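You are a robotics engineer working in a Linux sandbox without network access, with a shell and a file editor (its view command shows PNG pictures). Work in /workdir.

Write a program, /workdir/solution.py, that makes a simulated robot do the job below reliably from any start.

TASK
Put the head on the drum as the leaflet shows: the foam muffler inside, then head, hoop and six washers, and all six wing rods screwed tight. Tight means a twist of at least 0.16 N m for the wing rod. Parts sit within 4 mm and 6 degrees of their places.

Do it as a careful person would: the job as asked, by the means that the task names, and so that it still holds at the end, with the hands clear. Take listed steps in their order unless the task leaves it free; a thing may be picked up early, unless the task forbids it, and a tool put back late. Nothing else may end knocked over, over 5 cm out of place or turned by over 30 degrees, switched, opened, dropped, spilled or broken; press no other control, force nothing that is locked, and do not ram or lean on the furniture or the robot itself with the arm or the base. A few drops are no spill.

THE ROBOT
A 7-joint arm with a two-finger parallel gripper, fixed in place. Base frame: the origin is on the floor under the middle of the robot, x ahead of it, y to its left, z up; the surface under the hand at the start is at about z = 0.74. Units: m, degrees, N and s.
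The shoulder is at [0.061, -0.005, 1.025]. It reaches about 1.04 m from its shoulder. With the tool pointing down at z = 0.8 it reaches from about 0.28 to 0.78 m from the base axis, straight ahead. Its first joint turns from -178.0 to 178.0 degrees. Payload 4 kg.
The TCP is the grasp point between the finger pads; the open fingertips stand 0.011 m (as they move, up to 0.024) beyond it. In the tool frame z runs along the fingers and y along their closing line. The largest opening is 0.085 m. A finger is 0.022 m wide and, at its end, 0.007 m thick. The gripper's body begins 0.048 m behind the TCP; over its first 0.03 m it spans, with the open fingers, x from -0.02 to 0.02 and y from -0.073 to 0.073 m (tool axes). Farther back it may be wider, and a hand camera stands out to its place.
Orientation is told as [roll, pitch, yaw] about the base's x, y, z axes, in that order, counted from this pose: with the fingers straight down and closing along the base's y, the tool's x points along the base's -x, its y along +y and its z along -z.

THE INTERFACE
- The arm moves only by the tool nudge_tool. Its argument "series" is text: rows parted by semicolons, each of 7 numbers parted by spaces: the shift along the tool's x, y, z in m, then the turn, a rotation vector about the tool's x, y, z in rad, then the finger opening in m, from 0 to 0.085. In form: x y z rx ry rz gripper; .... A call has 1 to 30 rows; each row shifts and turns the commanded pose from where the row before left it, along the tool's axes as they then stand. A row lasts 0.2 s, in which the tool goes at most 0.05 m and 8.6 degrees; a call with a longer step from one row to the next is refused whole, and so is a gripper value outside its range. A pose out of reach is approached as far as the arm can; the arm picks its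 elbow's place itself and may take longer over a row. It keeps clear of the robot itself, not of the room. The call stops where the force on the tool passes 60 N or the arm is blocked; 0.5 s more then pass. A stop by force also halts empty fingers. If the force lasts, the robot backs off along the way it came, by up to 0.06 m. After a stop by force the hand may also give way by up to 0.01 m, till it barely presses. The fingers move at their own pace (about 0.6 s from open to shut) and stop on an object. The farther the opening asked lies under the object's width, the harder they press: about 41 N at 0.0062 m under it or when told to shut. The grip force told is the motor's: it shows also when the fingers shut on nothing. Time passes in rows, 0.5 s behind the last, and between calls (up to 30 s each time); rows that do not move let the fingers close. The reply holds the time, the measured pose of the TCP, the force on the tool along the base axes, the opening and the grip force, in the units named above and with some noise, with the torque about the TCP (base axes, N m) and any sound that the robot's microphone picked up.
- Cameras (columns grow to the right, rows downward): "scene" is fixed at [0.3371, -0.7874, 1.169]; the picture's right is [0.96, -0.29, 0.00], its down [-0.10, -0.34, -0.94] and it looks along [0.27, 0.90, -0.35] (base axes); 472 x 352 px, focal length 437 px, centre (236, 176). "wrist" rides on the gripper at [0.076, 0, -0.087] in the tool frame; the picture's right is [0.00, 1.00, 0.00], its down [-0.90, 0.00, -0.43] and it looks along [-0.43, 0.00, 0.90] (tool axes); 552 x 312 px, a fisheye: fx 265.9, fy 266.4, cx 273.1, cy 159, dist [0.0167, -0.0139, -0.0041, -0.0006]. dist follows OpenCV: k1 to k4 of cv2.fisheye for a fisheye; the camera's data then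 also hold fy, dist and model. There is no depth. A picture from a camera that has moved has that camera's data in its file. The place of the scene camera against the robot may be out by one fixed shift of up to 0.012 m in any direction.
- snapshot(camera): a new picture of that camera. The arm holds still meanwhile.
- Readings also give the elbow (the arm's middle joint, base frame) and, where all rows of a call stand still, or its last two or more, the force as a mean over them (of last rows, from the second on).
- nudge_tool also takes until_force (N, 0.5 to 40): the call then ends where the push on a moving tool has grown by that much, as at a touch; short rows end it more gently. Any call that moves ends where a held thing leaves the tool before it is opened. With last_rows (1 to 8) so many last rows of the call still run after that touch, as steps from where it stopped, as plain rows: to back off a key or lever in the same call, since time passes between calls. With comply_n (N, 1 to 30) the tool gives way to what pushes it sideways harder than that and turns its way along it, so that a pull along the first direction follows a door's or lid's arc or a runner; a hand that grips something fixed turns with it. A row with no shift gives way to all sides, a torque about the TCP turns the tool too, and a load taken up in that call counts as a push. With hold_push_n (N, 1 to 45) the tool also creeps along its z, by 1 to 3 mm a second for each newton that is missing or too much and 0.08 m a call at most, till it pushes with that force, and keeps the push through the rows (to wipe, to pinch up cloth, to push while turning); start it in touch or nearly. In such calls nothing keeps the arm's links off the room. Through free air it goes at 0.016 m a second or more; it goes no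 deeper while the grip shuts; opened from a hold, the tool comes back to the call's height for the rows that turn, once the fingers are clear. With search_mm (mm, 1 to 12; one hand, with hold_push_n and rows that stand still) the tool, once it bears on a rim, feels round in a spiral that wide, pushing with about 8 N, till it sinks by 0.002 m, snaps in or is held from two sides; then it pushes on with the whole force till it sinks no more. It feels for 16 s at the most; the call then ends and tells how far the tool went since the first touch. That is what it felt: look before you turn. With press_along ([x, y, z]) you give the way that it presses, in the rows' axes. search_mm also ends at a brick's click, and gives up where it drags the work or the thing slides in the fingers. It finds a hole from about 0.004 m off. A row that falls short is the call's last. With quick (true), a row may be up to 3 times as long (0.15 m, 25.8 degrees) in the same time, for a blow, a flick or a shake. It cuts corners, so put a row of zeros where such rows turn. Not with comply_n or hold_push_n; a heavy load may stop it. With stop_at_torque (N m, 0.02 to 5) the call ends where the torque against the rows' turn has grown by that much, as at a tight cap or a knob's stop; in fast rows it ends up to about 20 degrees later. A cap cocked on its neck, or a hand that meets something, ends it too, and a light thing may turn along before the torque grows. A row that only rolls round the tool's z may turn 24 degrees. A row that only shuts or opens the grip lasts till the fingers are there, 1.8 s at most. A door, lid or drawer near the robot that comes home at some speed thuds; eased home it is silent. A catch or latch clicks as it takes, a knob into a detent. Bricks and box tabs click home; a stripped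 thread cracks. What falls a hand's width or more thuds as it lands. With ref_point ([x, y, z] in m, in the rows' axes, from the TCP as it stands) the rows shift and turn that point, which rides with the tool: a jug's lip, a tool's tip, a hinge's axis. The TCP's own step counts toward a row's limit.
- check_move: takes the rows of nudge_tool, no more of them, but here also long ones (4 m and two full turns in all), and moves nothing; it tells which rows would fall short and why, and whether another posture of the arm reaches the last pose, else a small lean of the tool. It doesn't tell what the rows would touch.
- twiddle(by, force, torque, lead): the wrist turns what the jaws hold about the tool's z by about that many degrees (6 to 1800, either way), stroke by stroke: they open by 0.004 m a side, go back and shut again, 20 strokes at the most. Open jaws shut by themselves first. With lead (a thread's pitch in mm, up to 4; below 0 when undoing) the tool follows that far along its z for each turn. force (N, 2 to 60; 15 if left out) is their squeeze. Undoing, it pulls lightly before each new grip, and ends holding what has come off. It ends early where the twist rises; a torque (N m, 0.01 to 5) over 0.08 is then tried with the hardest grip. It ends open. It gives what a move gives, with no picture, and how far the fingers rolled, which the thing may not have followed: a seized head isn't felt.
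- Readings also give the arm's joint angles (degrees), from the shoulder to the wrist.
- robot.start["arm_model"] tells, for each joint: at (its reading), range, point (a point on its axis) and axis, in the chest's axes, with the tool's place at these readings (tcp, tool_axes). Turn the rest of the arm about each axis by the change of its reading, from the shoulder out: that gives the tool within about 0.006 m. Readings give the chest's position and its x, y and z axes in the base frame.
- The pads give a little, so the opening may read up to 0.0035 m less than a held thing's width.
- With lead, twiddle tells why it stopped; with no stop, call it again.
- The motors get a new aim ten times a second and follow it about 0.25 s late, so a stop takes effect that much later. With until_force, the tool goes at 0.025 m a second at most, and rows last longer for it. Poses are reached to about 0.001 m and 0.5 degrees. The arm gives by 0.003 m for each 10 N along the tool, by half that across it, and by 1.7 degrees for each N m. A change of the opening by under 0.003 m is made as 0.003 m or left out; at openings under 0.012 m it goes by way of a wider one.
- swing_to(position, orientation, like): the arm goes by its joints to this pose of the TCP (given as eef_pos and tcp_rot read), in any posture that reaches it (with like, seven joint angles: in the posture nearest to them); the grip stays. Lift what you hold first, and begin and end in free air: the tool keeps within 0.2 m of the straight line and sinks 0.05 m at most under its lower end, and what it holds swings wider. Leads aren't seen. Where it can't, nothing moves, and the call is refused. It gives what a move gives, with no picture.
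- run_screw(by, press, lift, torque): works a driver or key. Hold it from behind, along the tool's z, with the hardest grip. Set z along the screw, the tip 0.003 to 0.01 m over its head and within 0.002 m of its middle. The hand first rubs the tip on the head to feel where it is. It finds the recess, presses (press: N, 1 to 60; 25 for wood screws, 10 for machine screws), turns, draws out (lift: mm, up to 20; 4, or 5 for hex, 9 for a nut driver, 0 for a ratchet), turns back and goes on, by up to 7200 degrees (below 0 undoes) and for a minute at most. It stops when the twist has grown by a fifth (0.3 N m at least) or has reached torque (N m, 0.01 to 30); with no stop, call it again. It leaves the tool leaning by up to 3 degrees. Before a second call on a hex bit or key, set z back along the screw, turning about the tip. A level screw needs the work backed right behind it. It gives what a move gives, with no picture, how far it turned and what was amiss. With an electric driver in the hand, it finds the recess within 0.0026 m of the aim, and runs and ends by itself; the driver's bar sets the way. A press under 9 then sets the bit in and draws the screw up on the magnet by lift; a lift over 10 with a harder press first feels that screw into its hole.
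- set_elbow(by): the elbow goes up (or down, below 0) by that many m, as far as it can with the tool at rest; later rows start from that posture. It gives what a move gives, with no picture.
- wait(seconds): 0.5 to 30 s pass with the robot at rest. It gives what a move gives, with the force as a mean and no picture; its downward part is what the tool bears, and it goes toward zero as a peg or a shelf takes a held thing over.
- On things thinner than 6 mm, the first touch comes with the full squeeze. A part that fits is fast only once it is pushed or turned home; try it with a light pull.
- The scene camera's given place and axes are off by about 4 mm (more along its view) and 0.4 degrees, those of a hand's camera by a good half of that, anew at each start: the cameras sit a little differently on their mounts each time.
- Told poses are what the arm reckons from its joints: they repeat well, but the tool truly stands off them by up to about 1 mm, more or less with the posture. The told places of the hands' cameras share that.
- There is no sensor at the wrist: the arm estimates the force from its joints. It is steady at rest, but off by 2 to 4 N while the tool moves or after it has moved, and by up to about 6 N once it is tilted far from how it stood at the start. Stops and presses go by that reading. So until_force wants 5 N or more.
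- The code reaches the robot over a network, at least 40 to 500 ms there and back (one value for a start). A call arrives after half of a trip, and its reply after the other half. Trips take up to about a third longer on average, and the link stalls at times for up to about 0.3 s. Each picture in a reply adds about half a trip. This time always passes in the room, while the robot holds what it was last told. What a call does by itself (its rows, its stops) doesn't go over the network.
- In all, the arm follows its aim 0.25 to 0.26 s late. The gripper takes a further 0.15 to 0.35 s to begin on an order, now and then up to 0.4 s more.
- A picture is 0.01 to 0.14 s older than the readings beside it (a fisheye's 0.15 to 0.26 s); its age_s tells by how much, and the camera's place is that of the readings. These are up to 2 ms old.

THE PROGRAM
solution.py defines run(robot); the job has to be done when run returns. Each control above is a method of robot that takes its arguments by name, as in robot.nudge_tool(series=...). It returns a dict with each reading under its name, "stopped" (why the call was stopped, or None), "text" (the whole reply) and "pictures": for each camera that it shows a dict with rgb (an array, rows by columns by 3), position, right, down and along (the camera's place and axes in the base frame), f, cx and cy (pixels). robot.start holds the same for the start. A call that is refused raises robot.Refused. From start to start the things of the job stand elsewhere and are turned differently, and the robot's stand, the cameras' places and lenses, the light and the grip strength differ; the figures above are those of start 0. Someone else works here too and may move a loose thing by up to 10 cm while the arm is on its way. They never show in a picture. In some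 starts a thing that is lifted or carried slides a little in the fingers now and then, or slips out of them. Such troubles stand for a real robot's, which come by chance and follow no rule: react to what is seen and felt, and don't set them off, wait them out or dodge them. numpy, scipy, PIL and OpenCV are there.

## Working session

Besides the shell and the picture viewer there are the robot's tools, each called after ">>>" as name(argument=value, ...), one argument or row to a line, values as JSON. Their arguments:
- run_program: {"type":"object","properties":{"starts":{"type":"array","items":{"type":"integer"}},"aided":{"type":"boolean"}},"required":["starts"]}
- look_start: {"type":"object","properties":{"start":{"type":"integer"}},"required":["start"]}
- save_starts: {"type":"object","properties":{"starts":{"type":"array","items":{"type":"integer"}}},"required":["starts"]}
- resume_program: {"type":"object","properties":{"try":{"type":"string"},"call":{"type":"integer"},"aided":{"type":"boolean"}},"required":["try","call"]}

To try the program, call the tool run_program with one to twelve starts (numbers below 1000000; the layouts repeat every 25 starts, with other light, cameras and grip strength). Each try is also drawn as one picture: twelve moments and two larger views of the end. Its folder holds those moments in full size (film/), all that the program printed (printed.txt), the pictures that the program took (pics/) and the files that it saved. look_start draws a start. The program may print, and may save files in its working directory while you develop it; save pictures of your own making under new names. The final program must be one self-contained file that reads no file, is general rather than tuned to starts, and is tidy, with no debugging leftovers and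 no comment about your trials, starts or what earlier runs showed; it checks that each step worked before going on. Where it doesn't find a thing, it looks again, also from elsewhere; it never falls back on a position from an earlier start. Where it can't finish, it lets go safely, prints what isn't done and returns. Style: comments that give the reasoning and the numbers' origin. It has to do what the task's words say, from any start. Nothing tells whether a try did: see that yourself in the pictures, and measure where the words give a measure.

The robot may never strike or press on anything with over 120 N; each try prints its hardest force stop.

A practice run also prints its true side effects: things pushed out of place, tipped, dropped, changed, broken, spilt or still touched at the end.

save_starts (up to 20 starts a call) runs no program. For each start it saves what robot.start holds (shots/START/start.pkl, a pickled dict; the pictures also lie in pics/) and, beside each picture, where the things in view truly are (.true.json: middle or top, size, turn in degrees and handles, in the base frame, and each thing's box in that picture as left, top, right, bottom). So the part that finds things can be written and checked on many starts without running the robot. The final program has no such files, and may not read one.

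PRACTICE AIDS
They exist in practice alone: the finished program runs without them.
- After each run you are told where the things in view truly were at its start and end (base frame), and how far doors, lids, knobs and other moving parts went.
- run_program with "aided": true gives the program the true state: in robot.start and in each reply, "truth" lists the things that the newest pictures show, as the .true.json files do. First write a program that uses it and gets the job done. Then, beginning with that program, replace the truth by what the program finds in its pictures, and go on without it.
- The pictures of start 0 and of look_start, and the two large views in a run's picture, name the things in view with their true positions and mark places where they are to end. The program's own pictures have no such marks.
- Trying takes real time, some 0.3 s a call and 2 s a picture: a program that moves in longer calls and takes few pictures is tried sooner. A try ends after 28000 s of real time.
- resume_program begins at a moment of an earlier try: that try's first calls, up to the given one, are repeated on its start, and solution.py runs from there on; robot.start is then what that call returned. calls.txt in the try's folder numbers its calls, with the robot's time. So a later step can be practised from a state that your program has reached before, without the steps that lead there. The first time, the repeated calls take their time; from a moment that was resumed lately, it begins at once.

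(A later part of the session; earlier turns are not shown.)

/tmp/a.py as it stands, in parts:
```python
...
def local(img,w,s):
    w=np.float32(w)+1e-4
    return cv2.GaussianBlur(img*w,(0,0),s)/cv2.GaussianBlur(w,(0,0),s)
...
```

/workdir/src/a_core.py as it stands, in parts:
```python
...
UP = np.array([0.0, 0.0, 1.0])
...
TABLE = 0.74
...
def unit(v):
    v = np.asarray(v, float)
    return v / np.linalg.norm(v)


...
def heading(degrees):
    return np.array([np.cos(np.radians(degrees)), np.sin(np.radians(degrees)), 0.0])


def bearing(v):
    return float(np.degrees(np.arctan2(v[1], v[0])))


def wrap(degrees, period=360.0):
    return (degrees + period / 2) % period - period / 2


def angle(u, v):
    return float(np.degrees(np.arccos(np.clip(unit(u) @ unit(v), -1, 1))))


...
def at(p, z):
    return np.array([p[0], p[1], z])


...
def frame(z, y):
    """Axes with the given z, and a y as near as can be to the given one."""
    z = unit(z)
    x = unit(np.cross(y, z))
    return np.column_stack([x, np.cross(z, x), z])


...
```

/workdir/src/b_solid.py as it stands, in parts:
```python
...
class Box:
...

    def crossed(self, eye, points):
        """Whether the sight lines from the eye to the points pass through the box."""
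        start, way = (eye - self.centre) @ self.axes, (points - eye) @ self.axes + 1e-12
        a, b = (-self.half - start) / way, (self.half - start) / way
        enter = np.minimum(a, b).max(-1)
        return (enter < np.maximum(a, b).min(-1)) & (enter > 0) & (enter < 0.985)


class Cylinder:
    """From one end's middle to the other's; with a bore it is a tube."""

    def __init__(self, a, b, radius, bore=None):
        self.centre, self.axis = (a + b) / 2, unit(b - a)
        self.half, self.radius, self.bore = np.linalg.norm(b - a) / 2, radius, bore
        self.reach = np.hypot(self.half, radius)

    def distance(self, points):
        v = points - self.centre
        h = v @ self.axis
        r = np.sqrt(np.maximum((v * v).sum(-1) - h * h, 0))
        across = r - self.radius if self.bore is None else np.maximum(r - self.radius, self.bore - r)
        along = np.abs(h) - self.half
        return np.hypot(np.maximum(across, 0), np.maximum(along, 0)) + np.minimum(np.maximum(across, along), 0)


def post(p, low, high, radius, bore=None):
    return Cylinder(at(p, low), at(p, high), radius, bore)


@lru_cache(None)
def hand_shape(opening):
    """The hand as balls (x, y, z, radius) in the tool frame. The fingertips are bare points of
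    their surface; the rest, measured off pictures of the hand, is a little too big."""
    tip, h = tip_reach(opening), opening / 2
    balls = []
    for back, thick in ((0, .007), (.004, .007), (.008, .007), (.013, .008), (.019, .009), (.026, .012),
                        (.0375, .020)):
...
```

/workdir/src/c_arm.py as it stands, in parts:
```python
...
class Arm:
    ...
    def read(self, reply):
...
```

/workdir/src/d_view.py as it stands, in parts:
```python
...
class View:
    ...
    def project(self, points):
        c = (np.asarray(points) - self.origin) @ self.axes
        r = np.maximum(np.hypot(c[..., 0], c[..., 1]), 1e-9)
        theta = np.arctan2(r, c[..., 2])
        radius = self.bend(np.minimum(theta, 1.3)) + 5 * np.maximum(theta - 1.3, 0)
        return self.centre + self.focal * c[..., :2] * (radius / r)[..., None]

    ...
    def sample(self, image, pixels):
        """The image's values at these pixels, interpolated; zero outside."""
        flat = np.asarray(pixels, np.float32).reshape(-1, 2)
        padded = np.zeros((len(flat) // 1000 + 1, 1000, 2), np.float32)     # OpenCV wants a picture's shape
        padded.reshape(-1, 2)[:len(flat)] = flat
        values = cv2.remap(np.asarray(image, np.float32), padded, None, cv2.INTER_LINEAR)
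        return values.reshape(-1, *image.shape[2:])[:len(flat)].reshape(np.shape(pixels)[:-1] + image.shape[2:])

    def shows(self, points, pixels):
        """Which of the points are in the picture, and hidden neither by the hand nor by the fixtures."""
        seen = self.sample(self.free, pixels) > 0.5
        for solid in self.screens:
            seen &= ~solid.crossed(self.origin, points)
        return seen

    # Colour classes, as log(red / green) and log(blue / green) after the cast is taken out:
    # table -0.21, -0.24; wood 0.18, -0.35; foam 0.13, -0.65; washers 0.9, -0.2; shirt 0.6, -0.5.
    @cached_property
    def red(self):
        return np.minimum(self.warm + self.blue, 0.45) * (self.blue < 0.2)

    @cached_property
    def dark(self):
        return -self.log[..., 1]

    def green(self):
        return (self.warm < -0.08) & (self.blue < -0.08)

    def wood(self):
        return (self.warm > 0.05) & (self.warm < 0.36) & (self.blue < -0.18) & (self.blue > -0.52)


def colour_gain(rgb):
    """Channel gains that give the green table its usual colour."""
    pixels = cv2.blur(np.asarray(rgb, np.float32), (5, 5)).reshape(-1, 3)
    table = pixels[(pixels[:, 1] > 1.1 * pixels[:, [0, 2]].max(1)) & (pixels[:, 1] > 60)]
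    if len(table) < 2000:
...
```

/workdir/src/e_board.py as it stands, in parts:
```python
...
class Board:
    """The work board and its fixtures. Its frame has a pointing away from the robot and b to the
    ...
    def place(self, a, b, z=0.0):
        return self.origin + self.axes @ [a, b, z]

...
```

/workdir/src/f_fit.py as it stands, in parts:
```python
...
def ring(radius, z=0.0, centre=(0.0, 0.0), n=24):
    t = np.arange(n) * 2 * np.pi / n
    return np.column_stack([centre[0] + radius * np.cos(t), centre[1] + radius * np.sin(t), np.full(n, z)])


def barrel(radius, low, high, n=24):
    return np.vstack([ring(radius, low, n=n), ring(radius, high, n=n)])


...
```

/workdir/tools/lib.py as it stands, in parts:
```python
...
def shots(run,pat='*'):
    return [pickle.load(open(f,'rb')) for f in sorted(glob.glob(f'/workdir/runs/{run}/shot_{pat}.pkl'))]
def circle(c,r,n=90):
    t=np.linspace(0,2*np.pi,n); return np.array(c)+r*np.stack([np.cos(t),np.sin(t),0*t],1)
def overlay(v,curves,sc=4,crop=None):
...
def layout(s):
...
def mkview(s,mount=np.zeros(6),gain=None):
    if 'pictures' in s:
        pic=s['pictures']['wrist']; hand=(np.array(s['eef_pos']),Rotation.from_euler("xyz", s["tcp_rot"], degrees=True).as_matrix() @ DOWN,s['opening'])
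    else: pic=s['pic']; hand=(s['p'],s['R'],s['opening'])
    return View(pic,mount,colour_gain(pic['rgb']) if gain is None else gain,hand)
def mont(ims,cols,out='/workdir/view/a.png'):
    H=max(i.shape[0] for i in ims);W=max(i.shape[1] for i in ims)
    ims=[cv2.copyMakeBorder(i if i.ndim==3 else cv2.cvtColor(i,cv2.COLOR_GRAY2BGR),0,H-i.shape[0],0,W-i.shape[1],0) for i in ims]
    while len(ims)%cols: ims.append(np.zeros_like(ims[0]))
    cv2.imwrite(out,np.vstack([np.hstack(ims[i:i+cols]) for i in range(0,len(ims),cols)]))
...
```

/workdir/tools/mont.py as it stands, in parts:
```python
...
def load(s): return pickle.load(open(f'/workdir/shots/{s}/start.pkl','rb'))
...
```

View /workdir/view/a.png

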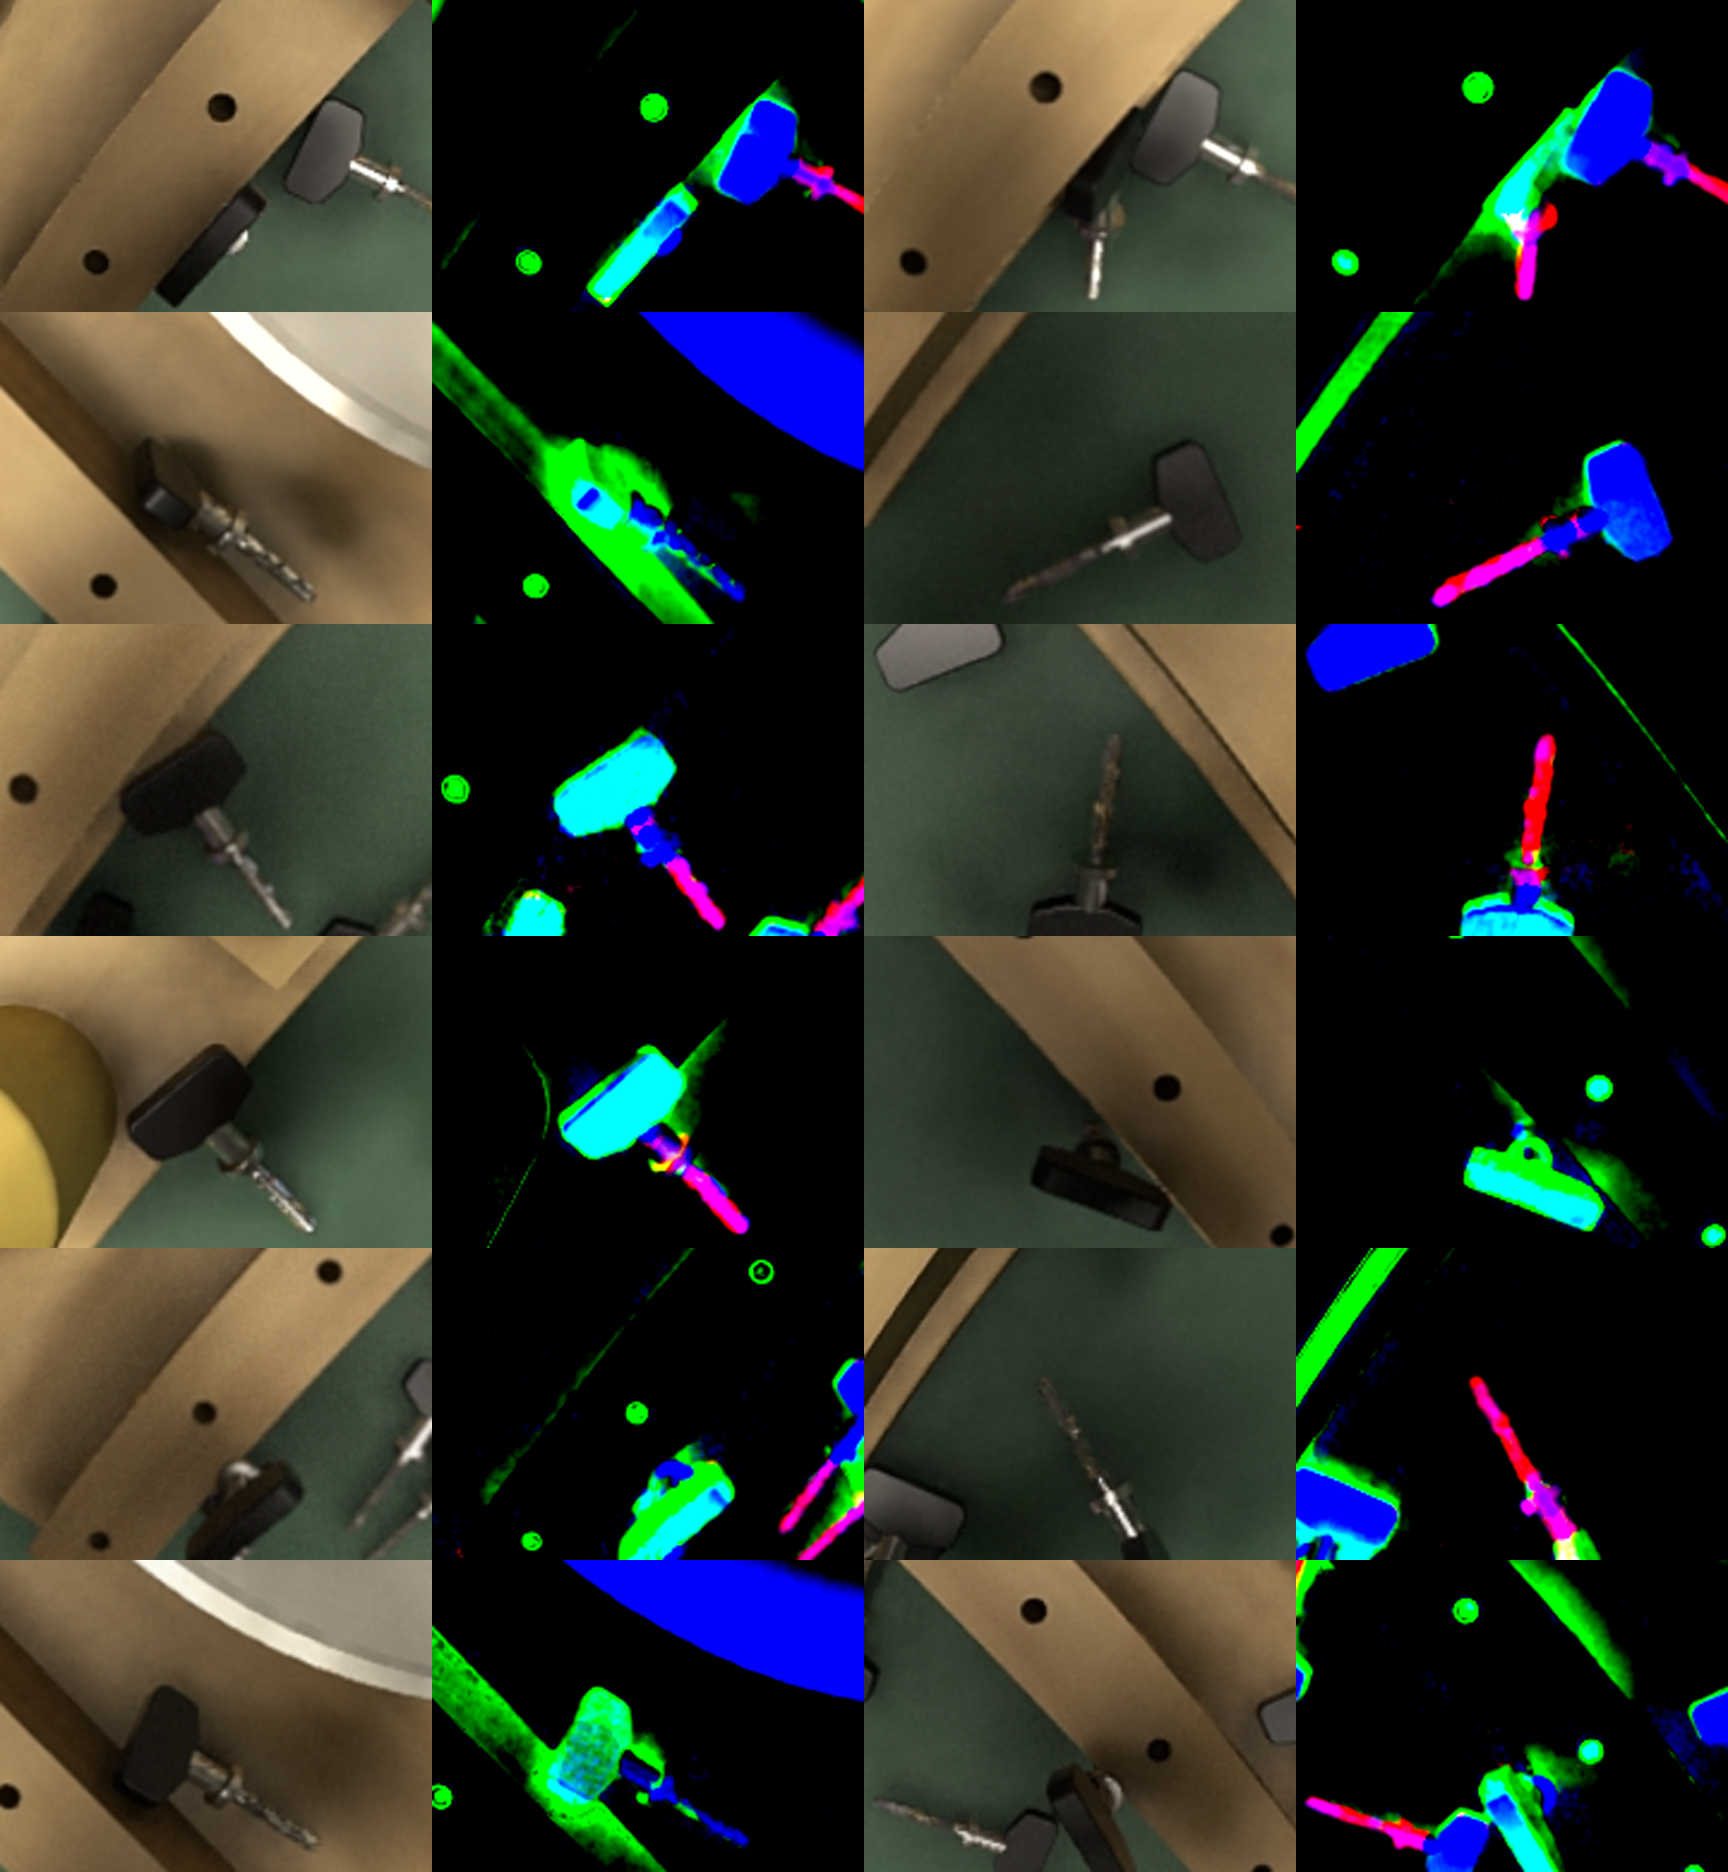

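```bash
cd /workdir; python3 - <<'E'
s=open('/workdir/src/d_view.py').read()
s=s.replace('''    def green(self):''','''    @cached_property
    def rod(self):
        """How much each pixel looks like part of a wing rod (0 to 1): greyer than the ground about it, as
        black as only a wing is, or a thin warm streak, the steel shank, on the green table."""
        grey = self.blue + 0.316 + 0.244 * self.warm        # zero for the table, for wood and for their blends
        ground = np.float32((self.green() | self.wood()) & (self.free > 0) & (grey < 0.16))
        usual = cv2.GaussianBlur(grey * ground, (0, 0), 12) / (cv2.GaussianBlur(ground, (0, 0), 12) + 1e-4)
        value = self.smooth.max(2)
        light = np.median(value[ground > 0]) if ground.any() else 100
        dent = cv2.morphologyEx(self.log[..., 1], cv2.MORPH_BLACKHAT, np.ones((29, 29)))
        black = np.minimum((dent - 0.3) / 0.4, (0.45 - value / light) / 0.15)
        behind = cv2.morphologyEx(self.warm, cv2.MORPH_OPEN, np.ones((13, 13)))
        streak = (self.warm - behind - 0.06) / 0.12 * (behind < -0.08)
        rod = np.clip(np.max([(grey - usual - 0.03) / 0.12, black, streak], 0), 0, 1)
        # Anything too wide for a wing is something else: the drum head, a cloth, the floor.
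        wide = cv2.morphologyEx(cv2.blur(rod, (5, 5)), cv2.MORPH_OPEN, np.ones((45, 45)))
        return np.clip(rod - cv2.dilate(wide, np.ones((9, 9))), 0, 1) * (self.blue < 0.2) * (self.warm < 0.45)

    def green(self):''')
open('/workdir/src/d_view.py','w').write(s)
E
cat > src/g_rods.py <<'E'


# ---------------------------------------------------------------------------- finding the wing rods

class Rod:
    """A wing rod. Its frame sits on top of the wing, with z toward the tip and x along the wing."""
    LENGTH, WING, THICK, SHANK = 0.065, 0.032, 0.007, 0.0045
    PARTS = [np.array([(sx * x, sy * 0.0035, z) for sx in (-1, 1) for sy in (-1, 1) for x, z in
                       ((0.0145, 0), (0.016, 0.002), (0.016, 0.0105), (0.0145, 0.0125), (0.005, 0.016))]),
             barrel(0.0038, 0.016, 0.027, 12), barrel(0.0063, 0.027, 0.0295, 12),
             np.vstack([barrel(0.00225, 0.03, 0.061, 12), ring(0.001, 0.065, n=6)])]
    # Points that fill the wing, and points along the stem with the width that each stands for.
    WING_POINTS = np.array([(x, y, z) for x in np.linspace(-0.0135, 0.0135, 6) for y in (-0.002, 0.002)
                            for z in (0.002, 0.0065, 0.011)])
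    STEM_POINTS = np.array([(0, 0, z) for z in np.linspace(0.018, 0.063, 16)])
    STEM_WIDTHS = np.where(STEM_POINTS[:, 2] < 0.03, 0.008, SHANK)
    MIDDLE = np.array([0, 0, 0.007])

    def __init__(self, p, R, merit=0.0, share=0.0):
        self.p, self.R, self.merit, self.share = p, R, merit, share
        self.axis = R[:, 2]
        self.wing, self.tip = p + R @ self.MIDDLE, p + self.axis * self.LENGTH

    def solids(self):
        def along(s):
            return self.p + s * self.axis
        return [Box(along(0.007), self.R, [0.016, 0.0035, 0.007]), Cylinder(along(0.014), along(0.03), 0.005),
                Cylinder(along(0.03), self.tip, 0.00225)]


def rod_merit(views, maps, wings, axes, solids):
    """For rods with their wings' middles and axes at these poses: the area (mm2, mean over the pictures) of
    rod-like pixels that each would cover, less that of others, less a fine for cutting into solid things."""
    body = np.vstack([Rod.WING_POINTS, Rod.STEM_POINTS]) - Rod.MIDDLE
    points = wings[:, None] + body @ axes.transpose(0, 2, 1)
    n, merit = len(Rod.WING_POINTS), np.zeros(len(wings))
    for view, (evidence, depth) in zip(views, maps):
        sight = np.abs(unit(wings.mean(0) - view.origin) @ axes)
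        pixels = view.project(points)
        seen = np.linalg.norm(points - view.origin, axis=-1) < view.sample(depth, pixels) + 0.004
        values = view.sample(evidence, pixels) * seen
        merit += values[:, :n].mean(1) * (sight @ [7 * 14, 32 * 14, 32 * 7])
        merit += values[:, n:] @ Rod.STEM_WIDTHS * 3000 * np.sqrt(1.0001 - sight[:, 2] ** 2)
    gaps = np.min([points[..., 2] - TABLE] + [solid.distance(points) for solid in solids], 0).min(1)
    return merit / len(views) - 15000 * np.maximum(0.001 - gaps, 0) - 5000 * np.maximum(gaps - 0.005, 0)


def evidence_maps(view):
    """Evidence for a rod at each pixel (-0.4 to 0.6; 0 where the hand is), and how far off the fixtures are."""
    rows, columns = np.mgrid[:view.height:2, :view.width:2] + 0.5
    rays = view.rays(np.dstack([columns, rows]))
    depth = np.min([np.ones(rows.shape)] + [solid.entry(view.origin, rays) for solid in view.screens], 0)
    depth = cv2.resize(np.float32(depth), None, fx=2, fy=2, interpolation=cv2.INTER_NEAREST)
    return (cv2.GaussianBlur(view.rod, (0, 0), 1.0) - 0.4) * view.free, depth


def wing_spots(views, maps, board, corner, far_corner):
    """Places in a part of the board's frame where the pictures agree on a blob the size of a wing."""
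    a, b, z = np.meshgrid(*[np.arange(low, high, 0.004) for low, high in zip(corner, far_corner)],
                          np.arange(TABLE + 0.004, 0.82, 0.005), indexing="ij")
    points = np.stack([a, b, z], -1) @ board.axes.T + board.origin
    votes, seen_by = np.zeros(a.shape), np.zeros(a.shape)
    for view, (evidence, depth) in zip(views, maps):
        pixels, distance = view.project(points), np.linalg.norm(points - view.origin, axis=-1)
        weight = (distance < view.sample(depth, pixels)) * view.sample(view.free, pixels) * (0.2 / distance) ** 2
        votes += weight * view.sample(cv2.GaussianBlur(evidence, (0, 0), 3.5), pixels)
        seen_by += weight
    votes /= seen_by + 1
    peaks = (votes == ndimage.maximum_filter(votes, 5)) & (votes > 0.08)
    return points[peaks][np.argsort(-votes[peaks])]


def best_rod(views, maps, spot, solids, rng):
    """The rod that best fits the pictures with its wing near the spot: random tries, narrowed down in
    rounds about the best few of them."""
    axes = Rotation.random(1500, rng).as_matrix()
    axes = axes[(axes[:, 2, 2] < 0.5) & (spot[2] + 0.058 * axes[:, 2, 2] > TABLE - 0.008)]
    wings = spot + rng.normal(0, 0.002, (len(axes), 3))
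    for spread, kept in ((1, 24), (0.8, 16), (0.6, 10), (0.45, 6), (0.3, 4), (0.2, 3), (0.1, 2), (0, 1)):
        merit = rod_merit(views, maps, wings, axes, solids)
        best = np.resize(np.argsort(-merit)[:kept], 300)
        size = spread * (np.arange(300) >= kept)[:, None] * rng.uniform(0.3, 1.2, (300, 1))
        wings = wings[best] + size * rng.normal(0, 0.003, (300, 3))
        axes = axes[best] @ Rotation.from_rotvec(size * rng.normal(0, [0.12, 0.12, 0.5], (300, 3))).as_matrix()
    return Rod(wings[0] - axes[0] @ Rod.MIDDLE, axes[0], merit.max())


def racked_rod(views, maps, hole):
    """The rod that best fits the pictures standing in this hole, its collar on the rack."""
    axes = np.array([frame(-UP, heading(yaw)) for yaw in range(0, 180, 5)])
    wings = np.tile(hole + UP * 0.03, (len(axes), 1)) + axes @ Rod.MIDDLE
    merit = rod_merit(views, maps, wings, axes, [Box(hole, np.eye(3), [0.1, 0.1, 1.0])][:0]) \
        + 5000 * 0.012
    return Rod(hole + UP * 0.03, axes[merit.argmax()], merit.max())


def polish(views, rod, play):
    middle = np.array([0, 0, 0.02])
    p, R, share = fit(views, "rod", [part - middle for part in Rod.PARTS], rod.p + rod.R @ middle, rod.R, play,
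                      spans=(3, 2, 2))
    return Rod(p - R @ middle, R, rod.merit, share)


def erase(views, maps, rod):
    for view, (evidence, _) in zip(views, maps):
        mask = np.zeros(evidence.shape, np.uint8)
        for part in Rod.PARTS:
            cv2.fillConvexPoly(mask, cv2.convexHull(view.project(rod.p + part @ rod.R.T).round().astype(np.int32)), 1)
        evidence[cv2.dilate(mask, np.ones((5, 5))) > 0] = 0


def find_rods(views, board, corner, far_corner):
    """All rods whose wings are in this part of the board's frame."""
    maps = [evidence_maps(view) for view in views]
    rng, rods, tried = np.random.default_rng(0), [], []
    while len(tried) < 14:
        spots = [spot for spot in wing_spots(views, maps, board, corner, far_corner)
                 if all(np.linalg.norm(spot - other) > 0.008 for other in tried)]
        if not spots:
            break
        spot = spots[0]
        tried.append(spot)
        near = [k for k, view in enumerate(views) if view.shows(spot, view.project(spot))]
        near = sorted(near, key=lambda k: np.linalg.norm(views[k].origin - spot))[:4]
        if len(near) < 2:
            continue
        seen, seen_maps = [views[k] for k in near], [maps[k] for k in near]
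        hole = min(board.rack_holes, key=lambda h: np.linalg.norm(h - spot))
        options = [polish(seen, best_rod(seen, seen_maps, spot, board.solids, rng), [.002] * 3 + [8] * 3)]
        if np.linalg.norm((hole - spot)[:2]) < 0.016 and spot[2] > 0.8:
            options.append(polish(seen, racked_rod(seen, seen_maps, hole), [.002, .002, 0, 0, 0, 8]))
        rod = max(options, key=lambda rod: rod.merit * rod.share)
        rod.n=len(near)
        if rod.merit > 40 and rod.share > 0.4:
            rods.append(rod)
            erase(views, maps, rod)
        else: REJ.append(rod)
    return rods
REJ=[]
E
python3 - <<'E'
s=open('/workdir/src/b_solid.py').read()
i=s.index('    def crossed'); j=s.index('class Cylinder')
s=s[:i]+'''    def entry(self, eye, rays):
        """How far along each ray from the eye the box begins; 9 where the ray misses it."""
        start, way = (eye - self.centre) @ self.axes, rays @ self.axes + 1e-12
        a, b = (-self.half - start) / way, (self.half - start) / way
        enter = np.minimum(a, b).max(-1)
        return np.where((enter < np.maximum(a, b).min(-1)) & (enter > 0), enter, 9.0)


'''+s[j:]
s=s.replace('''np.minimum(np.maximum(across, along), 0)
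''','''np.minimum(np.maximum(across, along), 0)

    def entry(self, eye, rays):
        """How far along each ray from the eye the cylinder begins; 9 where the ray misses it."""
        axes = frame(self.axis, [0.6, 0.7, 0.1])
        start, way = (eye - self.centre) @ axes, rays @ axes + 1e-12
        flat = (way[..., :2] ** 2).sum(-1)
        nearest = -(way[..., :2] @ start[:2]) / flat
        chord = nearest ** 2 - (start[:2] @ start[:2] - self.radius ** 2) / flat
        a, b = (-self.half - start[2]) / way[..., 2], (self.half - start[2]) / way[..., 2]
        enter = np.maximum(nearest - np.sqrt(np.abs(chord)), np.minimum(a, b))
        leave = np.minimum(nearest + np.sqrt(np.abs(chord)), np.maximum(a, b))
        return np.where((chord > 0) & (enter < leave) & (enter > 0), enter, 9.0)
''')
open('/workdir/src/b_solid.py','w').write(s)
s=open('/workdir/src/d_view.py').read()
s=s.replace('''        for solid in self.screens:
            seen &= ~solid.crossed(self.origin, points)''','''        distance = np.linalg.norm(points - self.origin, axis=-1)
        for solid in self.screens:
            seen &= solid.entry(self.origin, (points - self.origin) / distance[..., None]) > distance - 0.003''')
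open('/workdir/src/d_view.py','w').write(s)
E
cat > /tmp/rd.py <<'E'
import sys; sys.path.insert(0,'/workdir/tools')
from lib import *
import time
def truth_rods(S):
    th={}
    for s in S:
        for t in s['truth']:
            if 'rod' in t['name']: th[tuple(np.round(t['centre'],2))]=t
    return list(th.values())
def report(rods,T,B,missing=True):
    used=set()
    for rod in rods:
        c=rod.p+rod.axis*.0325; k=int(np.argmin([np.linalg.norm(c-t['centre']) for t in T])); t=T[k]; e=(c-t['centre'])*1000
        if np.linalg.norm(e)<8: used.add(k)
        print('   ','REJ' if any(rod is x for x in REJ) else 'ok ' if np.linalg.norm(e)<3 else 'BAD',(B.local(c)*1000).round(),'err',e.round(1),'tilt %.0f/%d'%(angle(-rod.axis,UP),t['tilt']),'yaw %.0f'%wrap(bearing(rod.R[:,0])-t['yaw'],180),'merit %.0f share %.2f n%d'%(rod.merit,rod.share,rod.n))
    if missing:
        for k,t in enumerate(T):
            if k not in used: print('    MISSED',(B.local(np.array(t['centre']))*1000).round(),t['tilt'])
if __name__=='__main__':
  for r in map(int,sys.argv[1:]):
    o,y,g=pickle.load(open(f'/workdir/runs/020_start{r}/board.pkl','rb'))
    O,Y,_=layout(r); B=Board(*O[:2],Y); m0=np.load(f'/workdir/runs/020_start{r}/mount.npy')
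    S=shots(f'020_start{r}','*rods'); V=[mkview(s,m0,gain=g) for s in S]
    for v in V: v.screens=B.solids+[post(B.place(.022,.295),.787,.8,.107),post(B.place(.035,0),.754,.829,.102)]
    t0=time.time(); REJ.clear(); rods=find_rods(V,B,(-.36,.04),(.02,.53)); print(r,len(V),'%.1fs'%(time.time()-t0))
    report(rods+REJ,truth_rods(S),B)
E
python3 /tmp/rd.py 100 101 102 106 108 114 115 116 120 121 124
```

```text
100 5 4.5s
    ok  [-202.  255.  747.] err [-0.   1.3  0.1] tilt 98/96 yaw 1 merit 407 share 0.69 n4
    ok  [-221.  397.  746.] err [-0.8  1.8 -0.6] tilt 95/96 yaw -1 merit 387 share 0.64 n4
    ok  [-181.  139.  748.] err [0.3 1.3 0.2] tilt 80/80 yaw 1 merit 384 share 0.72 n2
    ok  [-166.  293.  770.] err [-0.7  1.7 -1.7] tilt 14/14 yaw -1 merit 208 share 0.70 n4
    ok  [-143.  218.  790.] err [-0.5  1.  -0.5] tilt 0/0 yaw 4 merit 126 share 0.67 n2
    REJ [ -9. 104. 784.] err [ 132.9 -112.8   -5.9] tilt 32/0 yaw -89 merit 150 share 0.31 n2
    REJ [-24.  83. 777.] err [157.2 -55.3  28.9] tilt 56/80 yaw 46 merit 160 share 0.37 n2
    REJ [-386.  176.  790.] err [-184.1  -78.3   43. ] tilt 26/96 yaw 72 merit 112 share 0.25 n3
    REJ [-386.  292.  787.] err [-137.8 -112.5   37.5] tilt 34/75 yaw 72 merit 123 share 0.19 n4
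    REJ [-376.  271.  776.] err [-173.6   16.9   29.1] tilt 7/96 yaw -23 merit 168 share 0.15 n3
    REJ [-376.  392.  776.] err [-127.8  -11.7   26.1] tilt 7/75 yaw -31 merit 154 share 0.14 n2
    REJ [-381.  381.  774.] err [-133.3  -23.4   24. ] tilt 19/75 yaw -40 merit 160 share 0.13 n2
    REJ [-389.  427.  783.] err [-141.    22.6   32.9] tilt 27/75 yaw -66 merit 158 share 0.18 n2
    MISSED [-248.  404.  750.] 75
101 5 4.0s
    ok  [-210.  301.  747.] err [-0.8  0.5  0.3] tilt 100/96 yaw -1 merit 392 share 0.56 n4
    ok  [-179.  336.  748.] err [ 0.7 -0.3  0.3] tilt 81/79 yaw -2 merit 344 share 0.73 n4
    ok  [-202.  199.  748.] err [ 1.  -1.3  0.8] tilt 98/96 yaw -1 merit 407 share 0.62 n3
    BAD [-119.  152.  775.] err [-2.4 -4.  14. ] tilt 86/96 yaw 3 merit 199 share 0.55 n2
    BAD [-110.  212.  786.] err [10.6  5.  -3.4] tilt 17/7 yaw -5 merit 157 share 0.67 n2
    REJ [-16.  91. 786.] err [100.8 -64.5  25.3] tilt 26/96 yaw -79 merit 162 share 0.40 n2
    REJ [-386.  303.  786.] err [-176.5    2.8   38.7] tilt 35/96 yaw -1 merit 147 share 0.20 n4
    REJ [-105.  468.  752.] err [-3.5 -7.   4.6] tilt 93/96 yaw -5 merit 283 share 0.39 n2
    REJ [-14.  88. 783.] err [103.3 -68.4  21.6] tilt 23/96 yaw -5 merit 131 share 0.27 n2
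    REJ [-367.  263.  783.] err [-158.2  -37.2   36.2] tilt 9/96 yaw 31 merit 91 share 0.13 n2
    REJ [-374.  381.  777.] err [-165.    80.7   29.6] tilt 8/96 yaw 45 merit 126 share 0.09 n2
    REJ [-385.  439.  787.] err [-176.3  138.7   40.4] tilt 39/96 yaw 18 merit 163 share 0.34 n2
    REJ [-378.  293.  774.] err [-169.1   -7.    27.3] tilt 17/96 yaw 30 merit 152 share 0.19 n3
    MISSED [-102.  475.  747.] 96
    MISSED [-117.  156.  761.] 96
    MISSED [-121.  207.  789.] 7
102 5 4.3s
    ok  [-201.  344.  748.] err [-1.4 -1.9  1. ] tilt 97/96 yaw 1 merit 401 share 0.63 n4
    ok  [-205.  235.  746.] err [-0.3  0.7 -0.8] tilt 96/96 yaw 0 merit 414 share 0.64 n3
    ok  [-177.  384.  757.] err [-0.6  0.8 -0.7] tilt 60/60 yaw 2 merit 328 share 0.77 n3
    ok  [-163.  153.  761.] err [0.5 0.2 0.4] tilt 94/96 yaw 0 merit 395 share 0.59 n2
    ok  [-217.  435.  747.] err [-1.1 -0.4  0.2] tilt 97/96 yaw 1 merit 369 share 0.76 n3
    BAD [-119.  243.  771.] err [-0.8 -3.2  7.1] tilt 87/75 yaw 19 merit 151 share 0.43 n2
    REJ [-26.  87. 786.] err [137.3 -66.3  25.1] tilt 24/96 yaw 60 merit 211 share 0.39 n2
    REJ [-28.  81. 782.] err [135.2 -71.6  20.5] tilt 35/96 yaw 66 merit 229 share 0.39 n2
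    REJ [-388.  295.  783.] err [-183.3   60.7   36.4] tilt 38/96 yaw 48 merit 163 share 0.16 n4
    REJ [-377.  428.  777.] err [-160.6   -6.7   30.4] tilt 8/96 yaw -38 merit 189 share 0.22 n2
    REJ [-382.  275.  775.] err [-176.5   40.6   27.5] tilt 12/96 yaw -67 merit 201 share 0.15 n3
    REJ [-372.  347.  781.] err [-172.2    1.2   33.7] tilt 10/96 yaw -9 merit 89 share 0.12 n2
    REJ [-374.  373.  776.] err [-158.   -61.8   29.3] tilt 3/96 yaw -30 merit 132 share 0.09 n2
106 4 3.0s
    ok  [-229.  247.  746.] err [ 0.7  0.7 -1.4] tilt 94/96 yaw 1 merit 410 share 0.61 n3
    ok  [-218.  401.  746.] err [ 0.6  1.6 -1.3] tilt 97/96 yaw -1 merit 355 share 0.67 n4
    ok  [-190.  303.  747.] err [ 0.2  0.7 -0.5] tilt 97/96 yaw 1 merit 402 share 0.73 n3
    REJ [-10.  97. 782.] err [  41.2 -144.6   -7.7] tilt 24/0 yaw 78 merit 142 share 0.38 n2
    REJ [-178.  193.  774.] err [ 1.5 -6.4 27.1] tilt 55/96 yaw -39 merit 149 share 0.31 n2
    REJ [-23.  83. 779.] err [  22.  -145.4  -10.9] tilt 50/0 yaw -83 merit 147 share 0.36 n2
    REJ [-383.  191.  778.] err [-147.9   69.4   31.4] tilt 16/96 yaw 87 merit 103 share 0.11 n2
    REJ [-389.  180.  779.] err [-159.9   65.6   32.1] tilt 25/96 yaw -57 merit 120 share 0.14 n3
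    MISSED [-141.  358.  790.] 0
    MISSED [-141.  170.  790.] 0
    MISSED [-184.  197.  747.] 96
108 6 4.0s
    ok  [-192.  353.  750.] err [-0.  -0.5  0.4] tilt 76/75 yaw 2 merit 399 share 0.62 n4
    ok  [-204.  399.  746.] err [-0.1 -0.4 -0.9] tilt 97/96 yaw 1 merit 415 share 0.67 n4
    ok  [-241.  398.  746.] err [ 1.4 -0.3 -0.9] tilt 96/96 yaw -1 merit 362 share 0.79 n4
    ok  [-243.  331.  747.] err [ 0.8 -0.7 -0.3] tilt 98/96 yaw 0 merit 349 share 0.70 n4
    BAD [-221.   96.  743.] err [-0.   0.1 -3.7] tilt 87/96 yaw 3 merit 375 share 0.60 n2
    BAD [-27.  81. 779.] err [ 114.7 -136.   -10.7] tilt 36/0 yaw 56 merit 208 share 0.41 n2
    ok  [-141.  216.  790.] err [ 0.6 -0.6 -0.5] tilt 0/0 yaw -0 merit 73 share 0.67 n3
    REJ [-25.  85. 786.] err [ 116.7 -131.8   -4.2] tilt 20/0 yaw 69 merit 200 share 0.37 n2
    REJ [-391.  433.  778.] err [-148.9   35.1   30.7] tilt 27/96 yaw -59 merit 123 share 0.27 n3
    REJ [-377.  307.  777.] err [-132.9  -25.2   30.3] tilt 15/96 yaw 83 merit 68 share 0.19 n4
    REJ [-378.  398.  774.] err [-136.4    0.1   26.8] tilt 16/96 yaw -20 merit 129 share 0.14 n2
114 5 3.2s
    ok  [-185.  265.  746.] err [-1.3  0.5 -0.9] tilt 94/96 yaw 0 merit 413 share 0.61 n4
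    ok  [-195.  405.  746.] err [-1.2  1.5 -1.3] tilt 96/96 yaw 0 merit 398 share 0.61 n4
    ok  [-184.  324.  746.] err [-1.8  0.5 -0.9] tilt 94/96 yaw 1 merit 404 share 0.66 n4
    BAD [-292.  286.  745.] err [-2.   1.2 -2. ] tilt 93/96 yaw 3 merit 367 share 0.68 n4
    ok  [-108.  155.  763.] err [-1.6  0.7  1.6] tilt 100/96 yaw -0 merit 281 share 0.78 n3
    ok  [-200.  176.  746.] err [-1.3  1.6 -0.9] tilt 94/96 yaw 1 merit 422 share 0.61 n2
    BAD [-27.  81. 777.] err [ 79.4 -72.9  16.3] tilt 49/96 yaw -70 merit 222 share 0.44 n2
    REJ [-28.  89. 786.] err [ 78.2 -65.2  25.5] tilt 17/96 yaw -64 merit 196 share 0.39 n2
    REJ [-387.  300.  785.] err [-96.8  15.   37.6] tilt 32/96 yaw -83 merit 189 share 0.26 n4
    REJ [-383.  421.  783.] err [-92.6 136.1  35.9] tilt 12/96 yaw -65 merit 146 share 0.10 n2
    REJ [-390.  429.  784.] err [-100.4  143.9   36.6] tilt 33/96 yaw -87 merit 194 share 0.20 n2
    REJ [-387.  380.  780.] err [-96.9  94.9  32.6] tilt 28/96 yaw -73 merit 117 share 0.12 n2
    REJ [-382.  371.  779.] err [-91.9  86.2  31.6] tilt 17/96 yaw -57 merit 122 share 0.11 n2
115 4 2.6s
    ok  [-230.  345.  748.] err [-0.6  1.1  2.2] tilt 91/84 yaw -1 merit 340 share 0.51 n4
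    ok  [-60. 158. 762.] err [-0.2 -0.   0.5] tilt 93/96 yaw -0 merit 335 share 0.65 n3
    ok  [-190.  401.  747.] err [-1.6  0.7 -0.9] tilt 80/80 yaw -0 merit 377 share 0.69 n3
    ok  [-190.  252.  747.] err [-0.6 -0.3 -0.1] tilt 99/96 yaw -1 merit 386 share 0.87 n3
    ok  [-209.  336.  746.] err [-1.4  0.2 -0.6] tilt 94/96 yaw 1 merit 311 share 0.63 n4
    ok  [-161.  368.  789.] err [ 0.1  0.5 -0.2] tilt 4/2 yaw -1 merit 170 share 0.77 n2
    BAD [-26.  84. 782.] err [ 34.2 -73.7  21.1] tilt 25/96 yaw -4 merit 213 share 0.41 n2
    REJ [-386.  178.  787.] err [-197.1  -74.4   39.7] tilt 19/96 yaw -0 merit 74 share 0.16 n3
    REJ [-372.  224.  779.] err [-183.1  -28.5   31.6] tilt 6/96 yaw 88 merit 84 share 0.07 n2
116 5 3.1s
    ok  [-187.  312.  753.] err [ 0.4 -0.2 -0.9] tilt 99/99 yaw 1 merit 415 share 0.65 n4
    ok  [-203.  395.  745.] err [-0.8  0.4 -1.6] tilt 94/96 yaw -1 merit 391 share 0.60 n4
    ok  [-175.  180.  771.] err [ 0.4 -0.3 -0.6] tilt 2/1 yaw 2 merit 218 share 0.69 n3
    ok  [-218.  248.  751.] err [ 0.5 -1.7  0.5] tilt 77/75 yaw 2 merit 300 share 0.64 n3
    ok  [-192.  122.  748.] err [ 0.4 -0.7  0.9] tilt 92/96 yaw 2 merit 415 share 0.55 n2
    BAD [-26.  84. 783.] err [166.2 -39.   35.8] tilt 24/96 yaw 50 merit 165 share 0.53 n2
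    REJ [-386.  424.  784.] err [-183.8   28.6   37.1] tilt 28/96 yaw -13 merit 187 share 0.24 n2
    REJ [-387.  301.  784.] err [-168.1   51.3   34. ] tilt 33/75 yaw 66 merit 75 share 0.20 n4
    REJ [-388.  138.  784.] err [-196.    15.2   36.9] tilt 32/96 yaw 50 merit 5 share 0.17 n2
    REJ [-175.  332.  750.] err [ 1.8 10.   2.7] tilt 80/96 yaw -21 merit 122 share 0.28 n4
    REJ [-379.  395.  776.] err [-177.1   -0.4   29.2] tilt 18/96 yaw 19 merit 85 share 0.17 n2
    REJ [ -4.  94. 789.] err [171.3 -86.1  17.4] tilt 4/1 yaw 42 merit 55 share 0.10 n2
    MISSED [-177.  322.  747.] 96
120 5 3.2s
    ok  [-174.  331.  771.] err [-0.5 -0.3 -0.9] tilt 1/0 yaw 0 merit 245 share 0.77 n4
    ok  [-259.  381.  746.] err [-0.7 -0.3 -1.2] tilt 95/96 yaw 1 merit 376 share 0.66 n4
    ok  [-230.  325.  746.] err [-1.3  0.3 -0.9] tilt 95/96 yaw 1 merit 404 share 0.66 n3
    ok  [-39. 154. 763.] err [-0.8  0.3  1.6] tilt 93/96 yaw -1 merit 336 share 0.74 n2
    ok  [-212.  432.  745.] err [-0.3  1.2 -1.5] tilt 94/96 yaw 2 merit 390 share 0.72 n2
    BAD [-26.  85. 785.] err [ 11.5 -68.8  24. ] tilt 22/96 yaw -78 merit 206 share 0.43 n2
    REJ [-29.  80. 780.] err [  9.2 -73.7  18.6] tilt 43/96 yaw -81 merit 227 share 0.37 n2
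    REJ [-382.  168.  783.] err [-153.  -157.4   36.2] tilt 15/96 yaw -59 merit 80 share 0.13 n3
    REJ [-384.  295.  786.] err [-126.   -85.7   38.5] tilt 32/96 yaw 39 merit 27 share 0.20 n4
    REJ [ -3.  95. 789.] err [ 34.5 -59.   27.9] tilt 13/96 yaw 55 merit 82 share 0.21 n2
    REJ [-383.  440.  782.] err [-124.6   58.7   34.6] tilt 13/96 yaw -83 merit 55 share 0.20 n2
    MISSED [-109.  222.  763.] 77
121 4 2.5s
    ok  [-194.  256.  751.] err [-0.9 -1.   0.7] tilt 77/75 yaw -0 merit 375 share 0.65 n3
    ok  [-196.  320.  747.] err [-0.4  0.2 -0.1] tilt 81/81 yaw -0 merit 405 share 0.78 n3
    ok  [-27. 157. 761.] err [0.9 0.4 0.1] tilt 95/96 yaw -0 merit 279 share 0.86 n3
    ok  [-169.  440.  748.] err [-0.9 -0.8  1.1] tilt 95/96 yaw -1 merit 396 share 0.62 n2
    BAD [-27.  86. 786.] err [  1.3 -71.5  24.6] tilt 22/96 yaw -61 merit 195 share 0.44 n2
    REJ [-378.  174.  783.] err [-184.7  -82.9   32.7] tilt 18/75 yaw -4 merit 29 share 0.13 n2
    REJ [-69. 287. 784.] err [ 72.9 -24.2  -5.7] tilt 27/0 yaw 65 merit 66 share 0.13 n2
    REJ [-386.  306.  786.] err [-190.4  -13.8   38.6] tilt 31/81 yaw 18 merit 76 share 0.26 n3
    REJ [-380.  297.  777.] err [-184.1  -22.7   29.5] tilt 22/81 yaw 27 merit 107 share 0.18 n2
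    MISSED [-183. -124.  752.] 72
    MISSED [-142.  311.  790.] 0
124 5 4.0s
    ok  [-169.  352.  771.] err [-0.   1.2 -0.6] tilt 3/5 yaw -0 merit 195 share 0.71 n4
    ok  [-251.  221.  747.] err [ 0.4  2.3 -0.3] tilt 96/96 yaw -0 merit 399 share 0.66 n3
    ok  [-76. 156. 763.] err [-0.6  2.1  1.6] tilt 98/96 yaw 2 merit 345 share 0.65 n2
    BAD [-26.  89. 786.] err [ 48.9 -65.1  25.5] tilt 17/96 yaw 80 merit 202 share 0.40 n2
    ok  [-196.  202.  750.] err [ 1.1  1.6 -1.3] tilt 77/77 yaw -3 merit 282 share 0.66 n3
    ok  [-259.  406.  745.] err [-1.2  1.3 -1.6] tilt 95/96 yaw -1 merit 392 share 0.74 n2
    REJ [-157.  454.  748.] err [-3.8 -4.4  1.9] tilt 87/89 yaw -2 merit 275 share 0.35 n2
    REJ [-378.  154.  782.] err [-126.8  -64.9   35.3] tilt 15/96 yaw -40 merit 108 share 0.09 n2
    REJ [-388.  171.  787.] err [-137.2  -48.    40.3] tilt 33/96 yaw 84 merit 92 share 0.16 n3
    REJ [-384.  306.  791.] err [-133.2   86.7   44.1] tilt 23/96 yaw 79 merit 50 share 0.20 n4
    REJ [-379.  354.  774.] err [-121.1  -51.2   27.2] tilt 18/96 yaw -65 merit 120 share 0.09 n2
    REJ [-384.  438.  785.] err [-125.9   32.6   38. ] tilt 29/96 yaw -88 merit 89 share 0.29 n2
    REJ [ -7.  92. 785.] err [ 68.3 -61.7  24.5] tilt 20/96 yaw 27 merit 100 share 0.28 n2
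```

```bash
cd /workdir; ls runs/020_start100/pics | wc -l; wc -l runs/020_start100/calls.txt; cat > /tmp/a.py <<'E'
import sys; sys.path.insert(0,'/workdir/tools')
from lib import *
ims=[]
for r in [100,114]:
    o,y,g=pickle.load(open(f'/workdir/runs/020_start{r}/board.pkl','rb'))
    O,Y,_=layout(r); T=Board(*O[:2],Y); m0=np.load(f'/workdir/runs/020_start{r}/mount.npy')
    v=mkview(shots(f'020_start{r}','*hoop')[0],m0,g); c=T.place(.025,-.295)
    cs=[circle(at(c,.784),.103,60),circle(at(c,.784),.1055,60)]+[circle(at(c+.121*heading(Y+60*k),.7675),rr,14) for k in range(6) for rr in (.0047,.012)]
    ims.append(overlay(v,cs,3,(*v.project(at(c,.77)),290,280)))
    v=mkview(shots(f'020_start{r}','*shell')[-1],m0,g); c=T.place(.035,0)
    cs=[circle(at(c,.829),.0945,60),circle(at(c,.829),.1015,60),circle(at(c,.772),.030,30),circle(at(c,.772),.034,30)]+[circle(at(c+.121*heading(Y+60*k),.812),rr,14) for k in range(6) for rr in (.008,)]
    ims.append(overlay(v,cs,3,(*v.project(at(c,.80)),290,280)))
mont(ims,2)
E
python3 /tmp/a.py
```

```text
40
75 runs/020_start100/calls.txt
```

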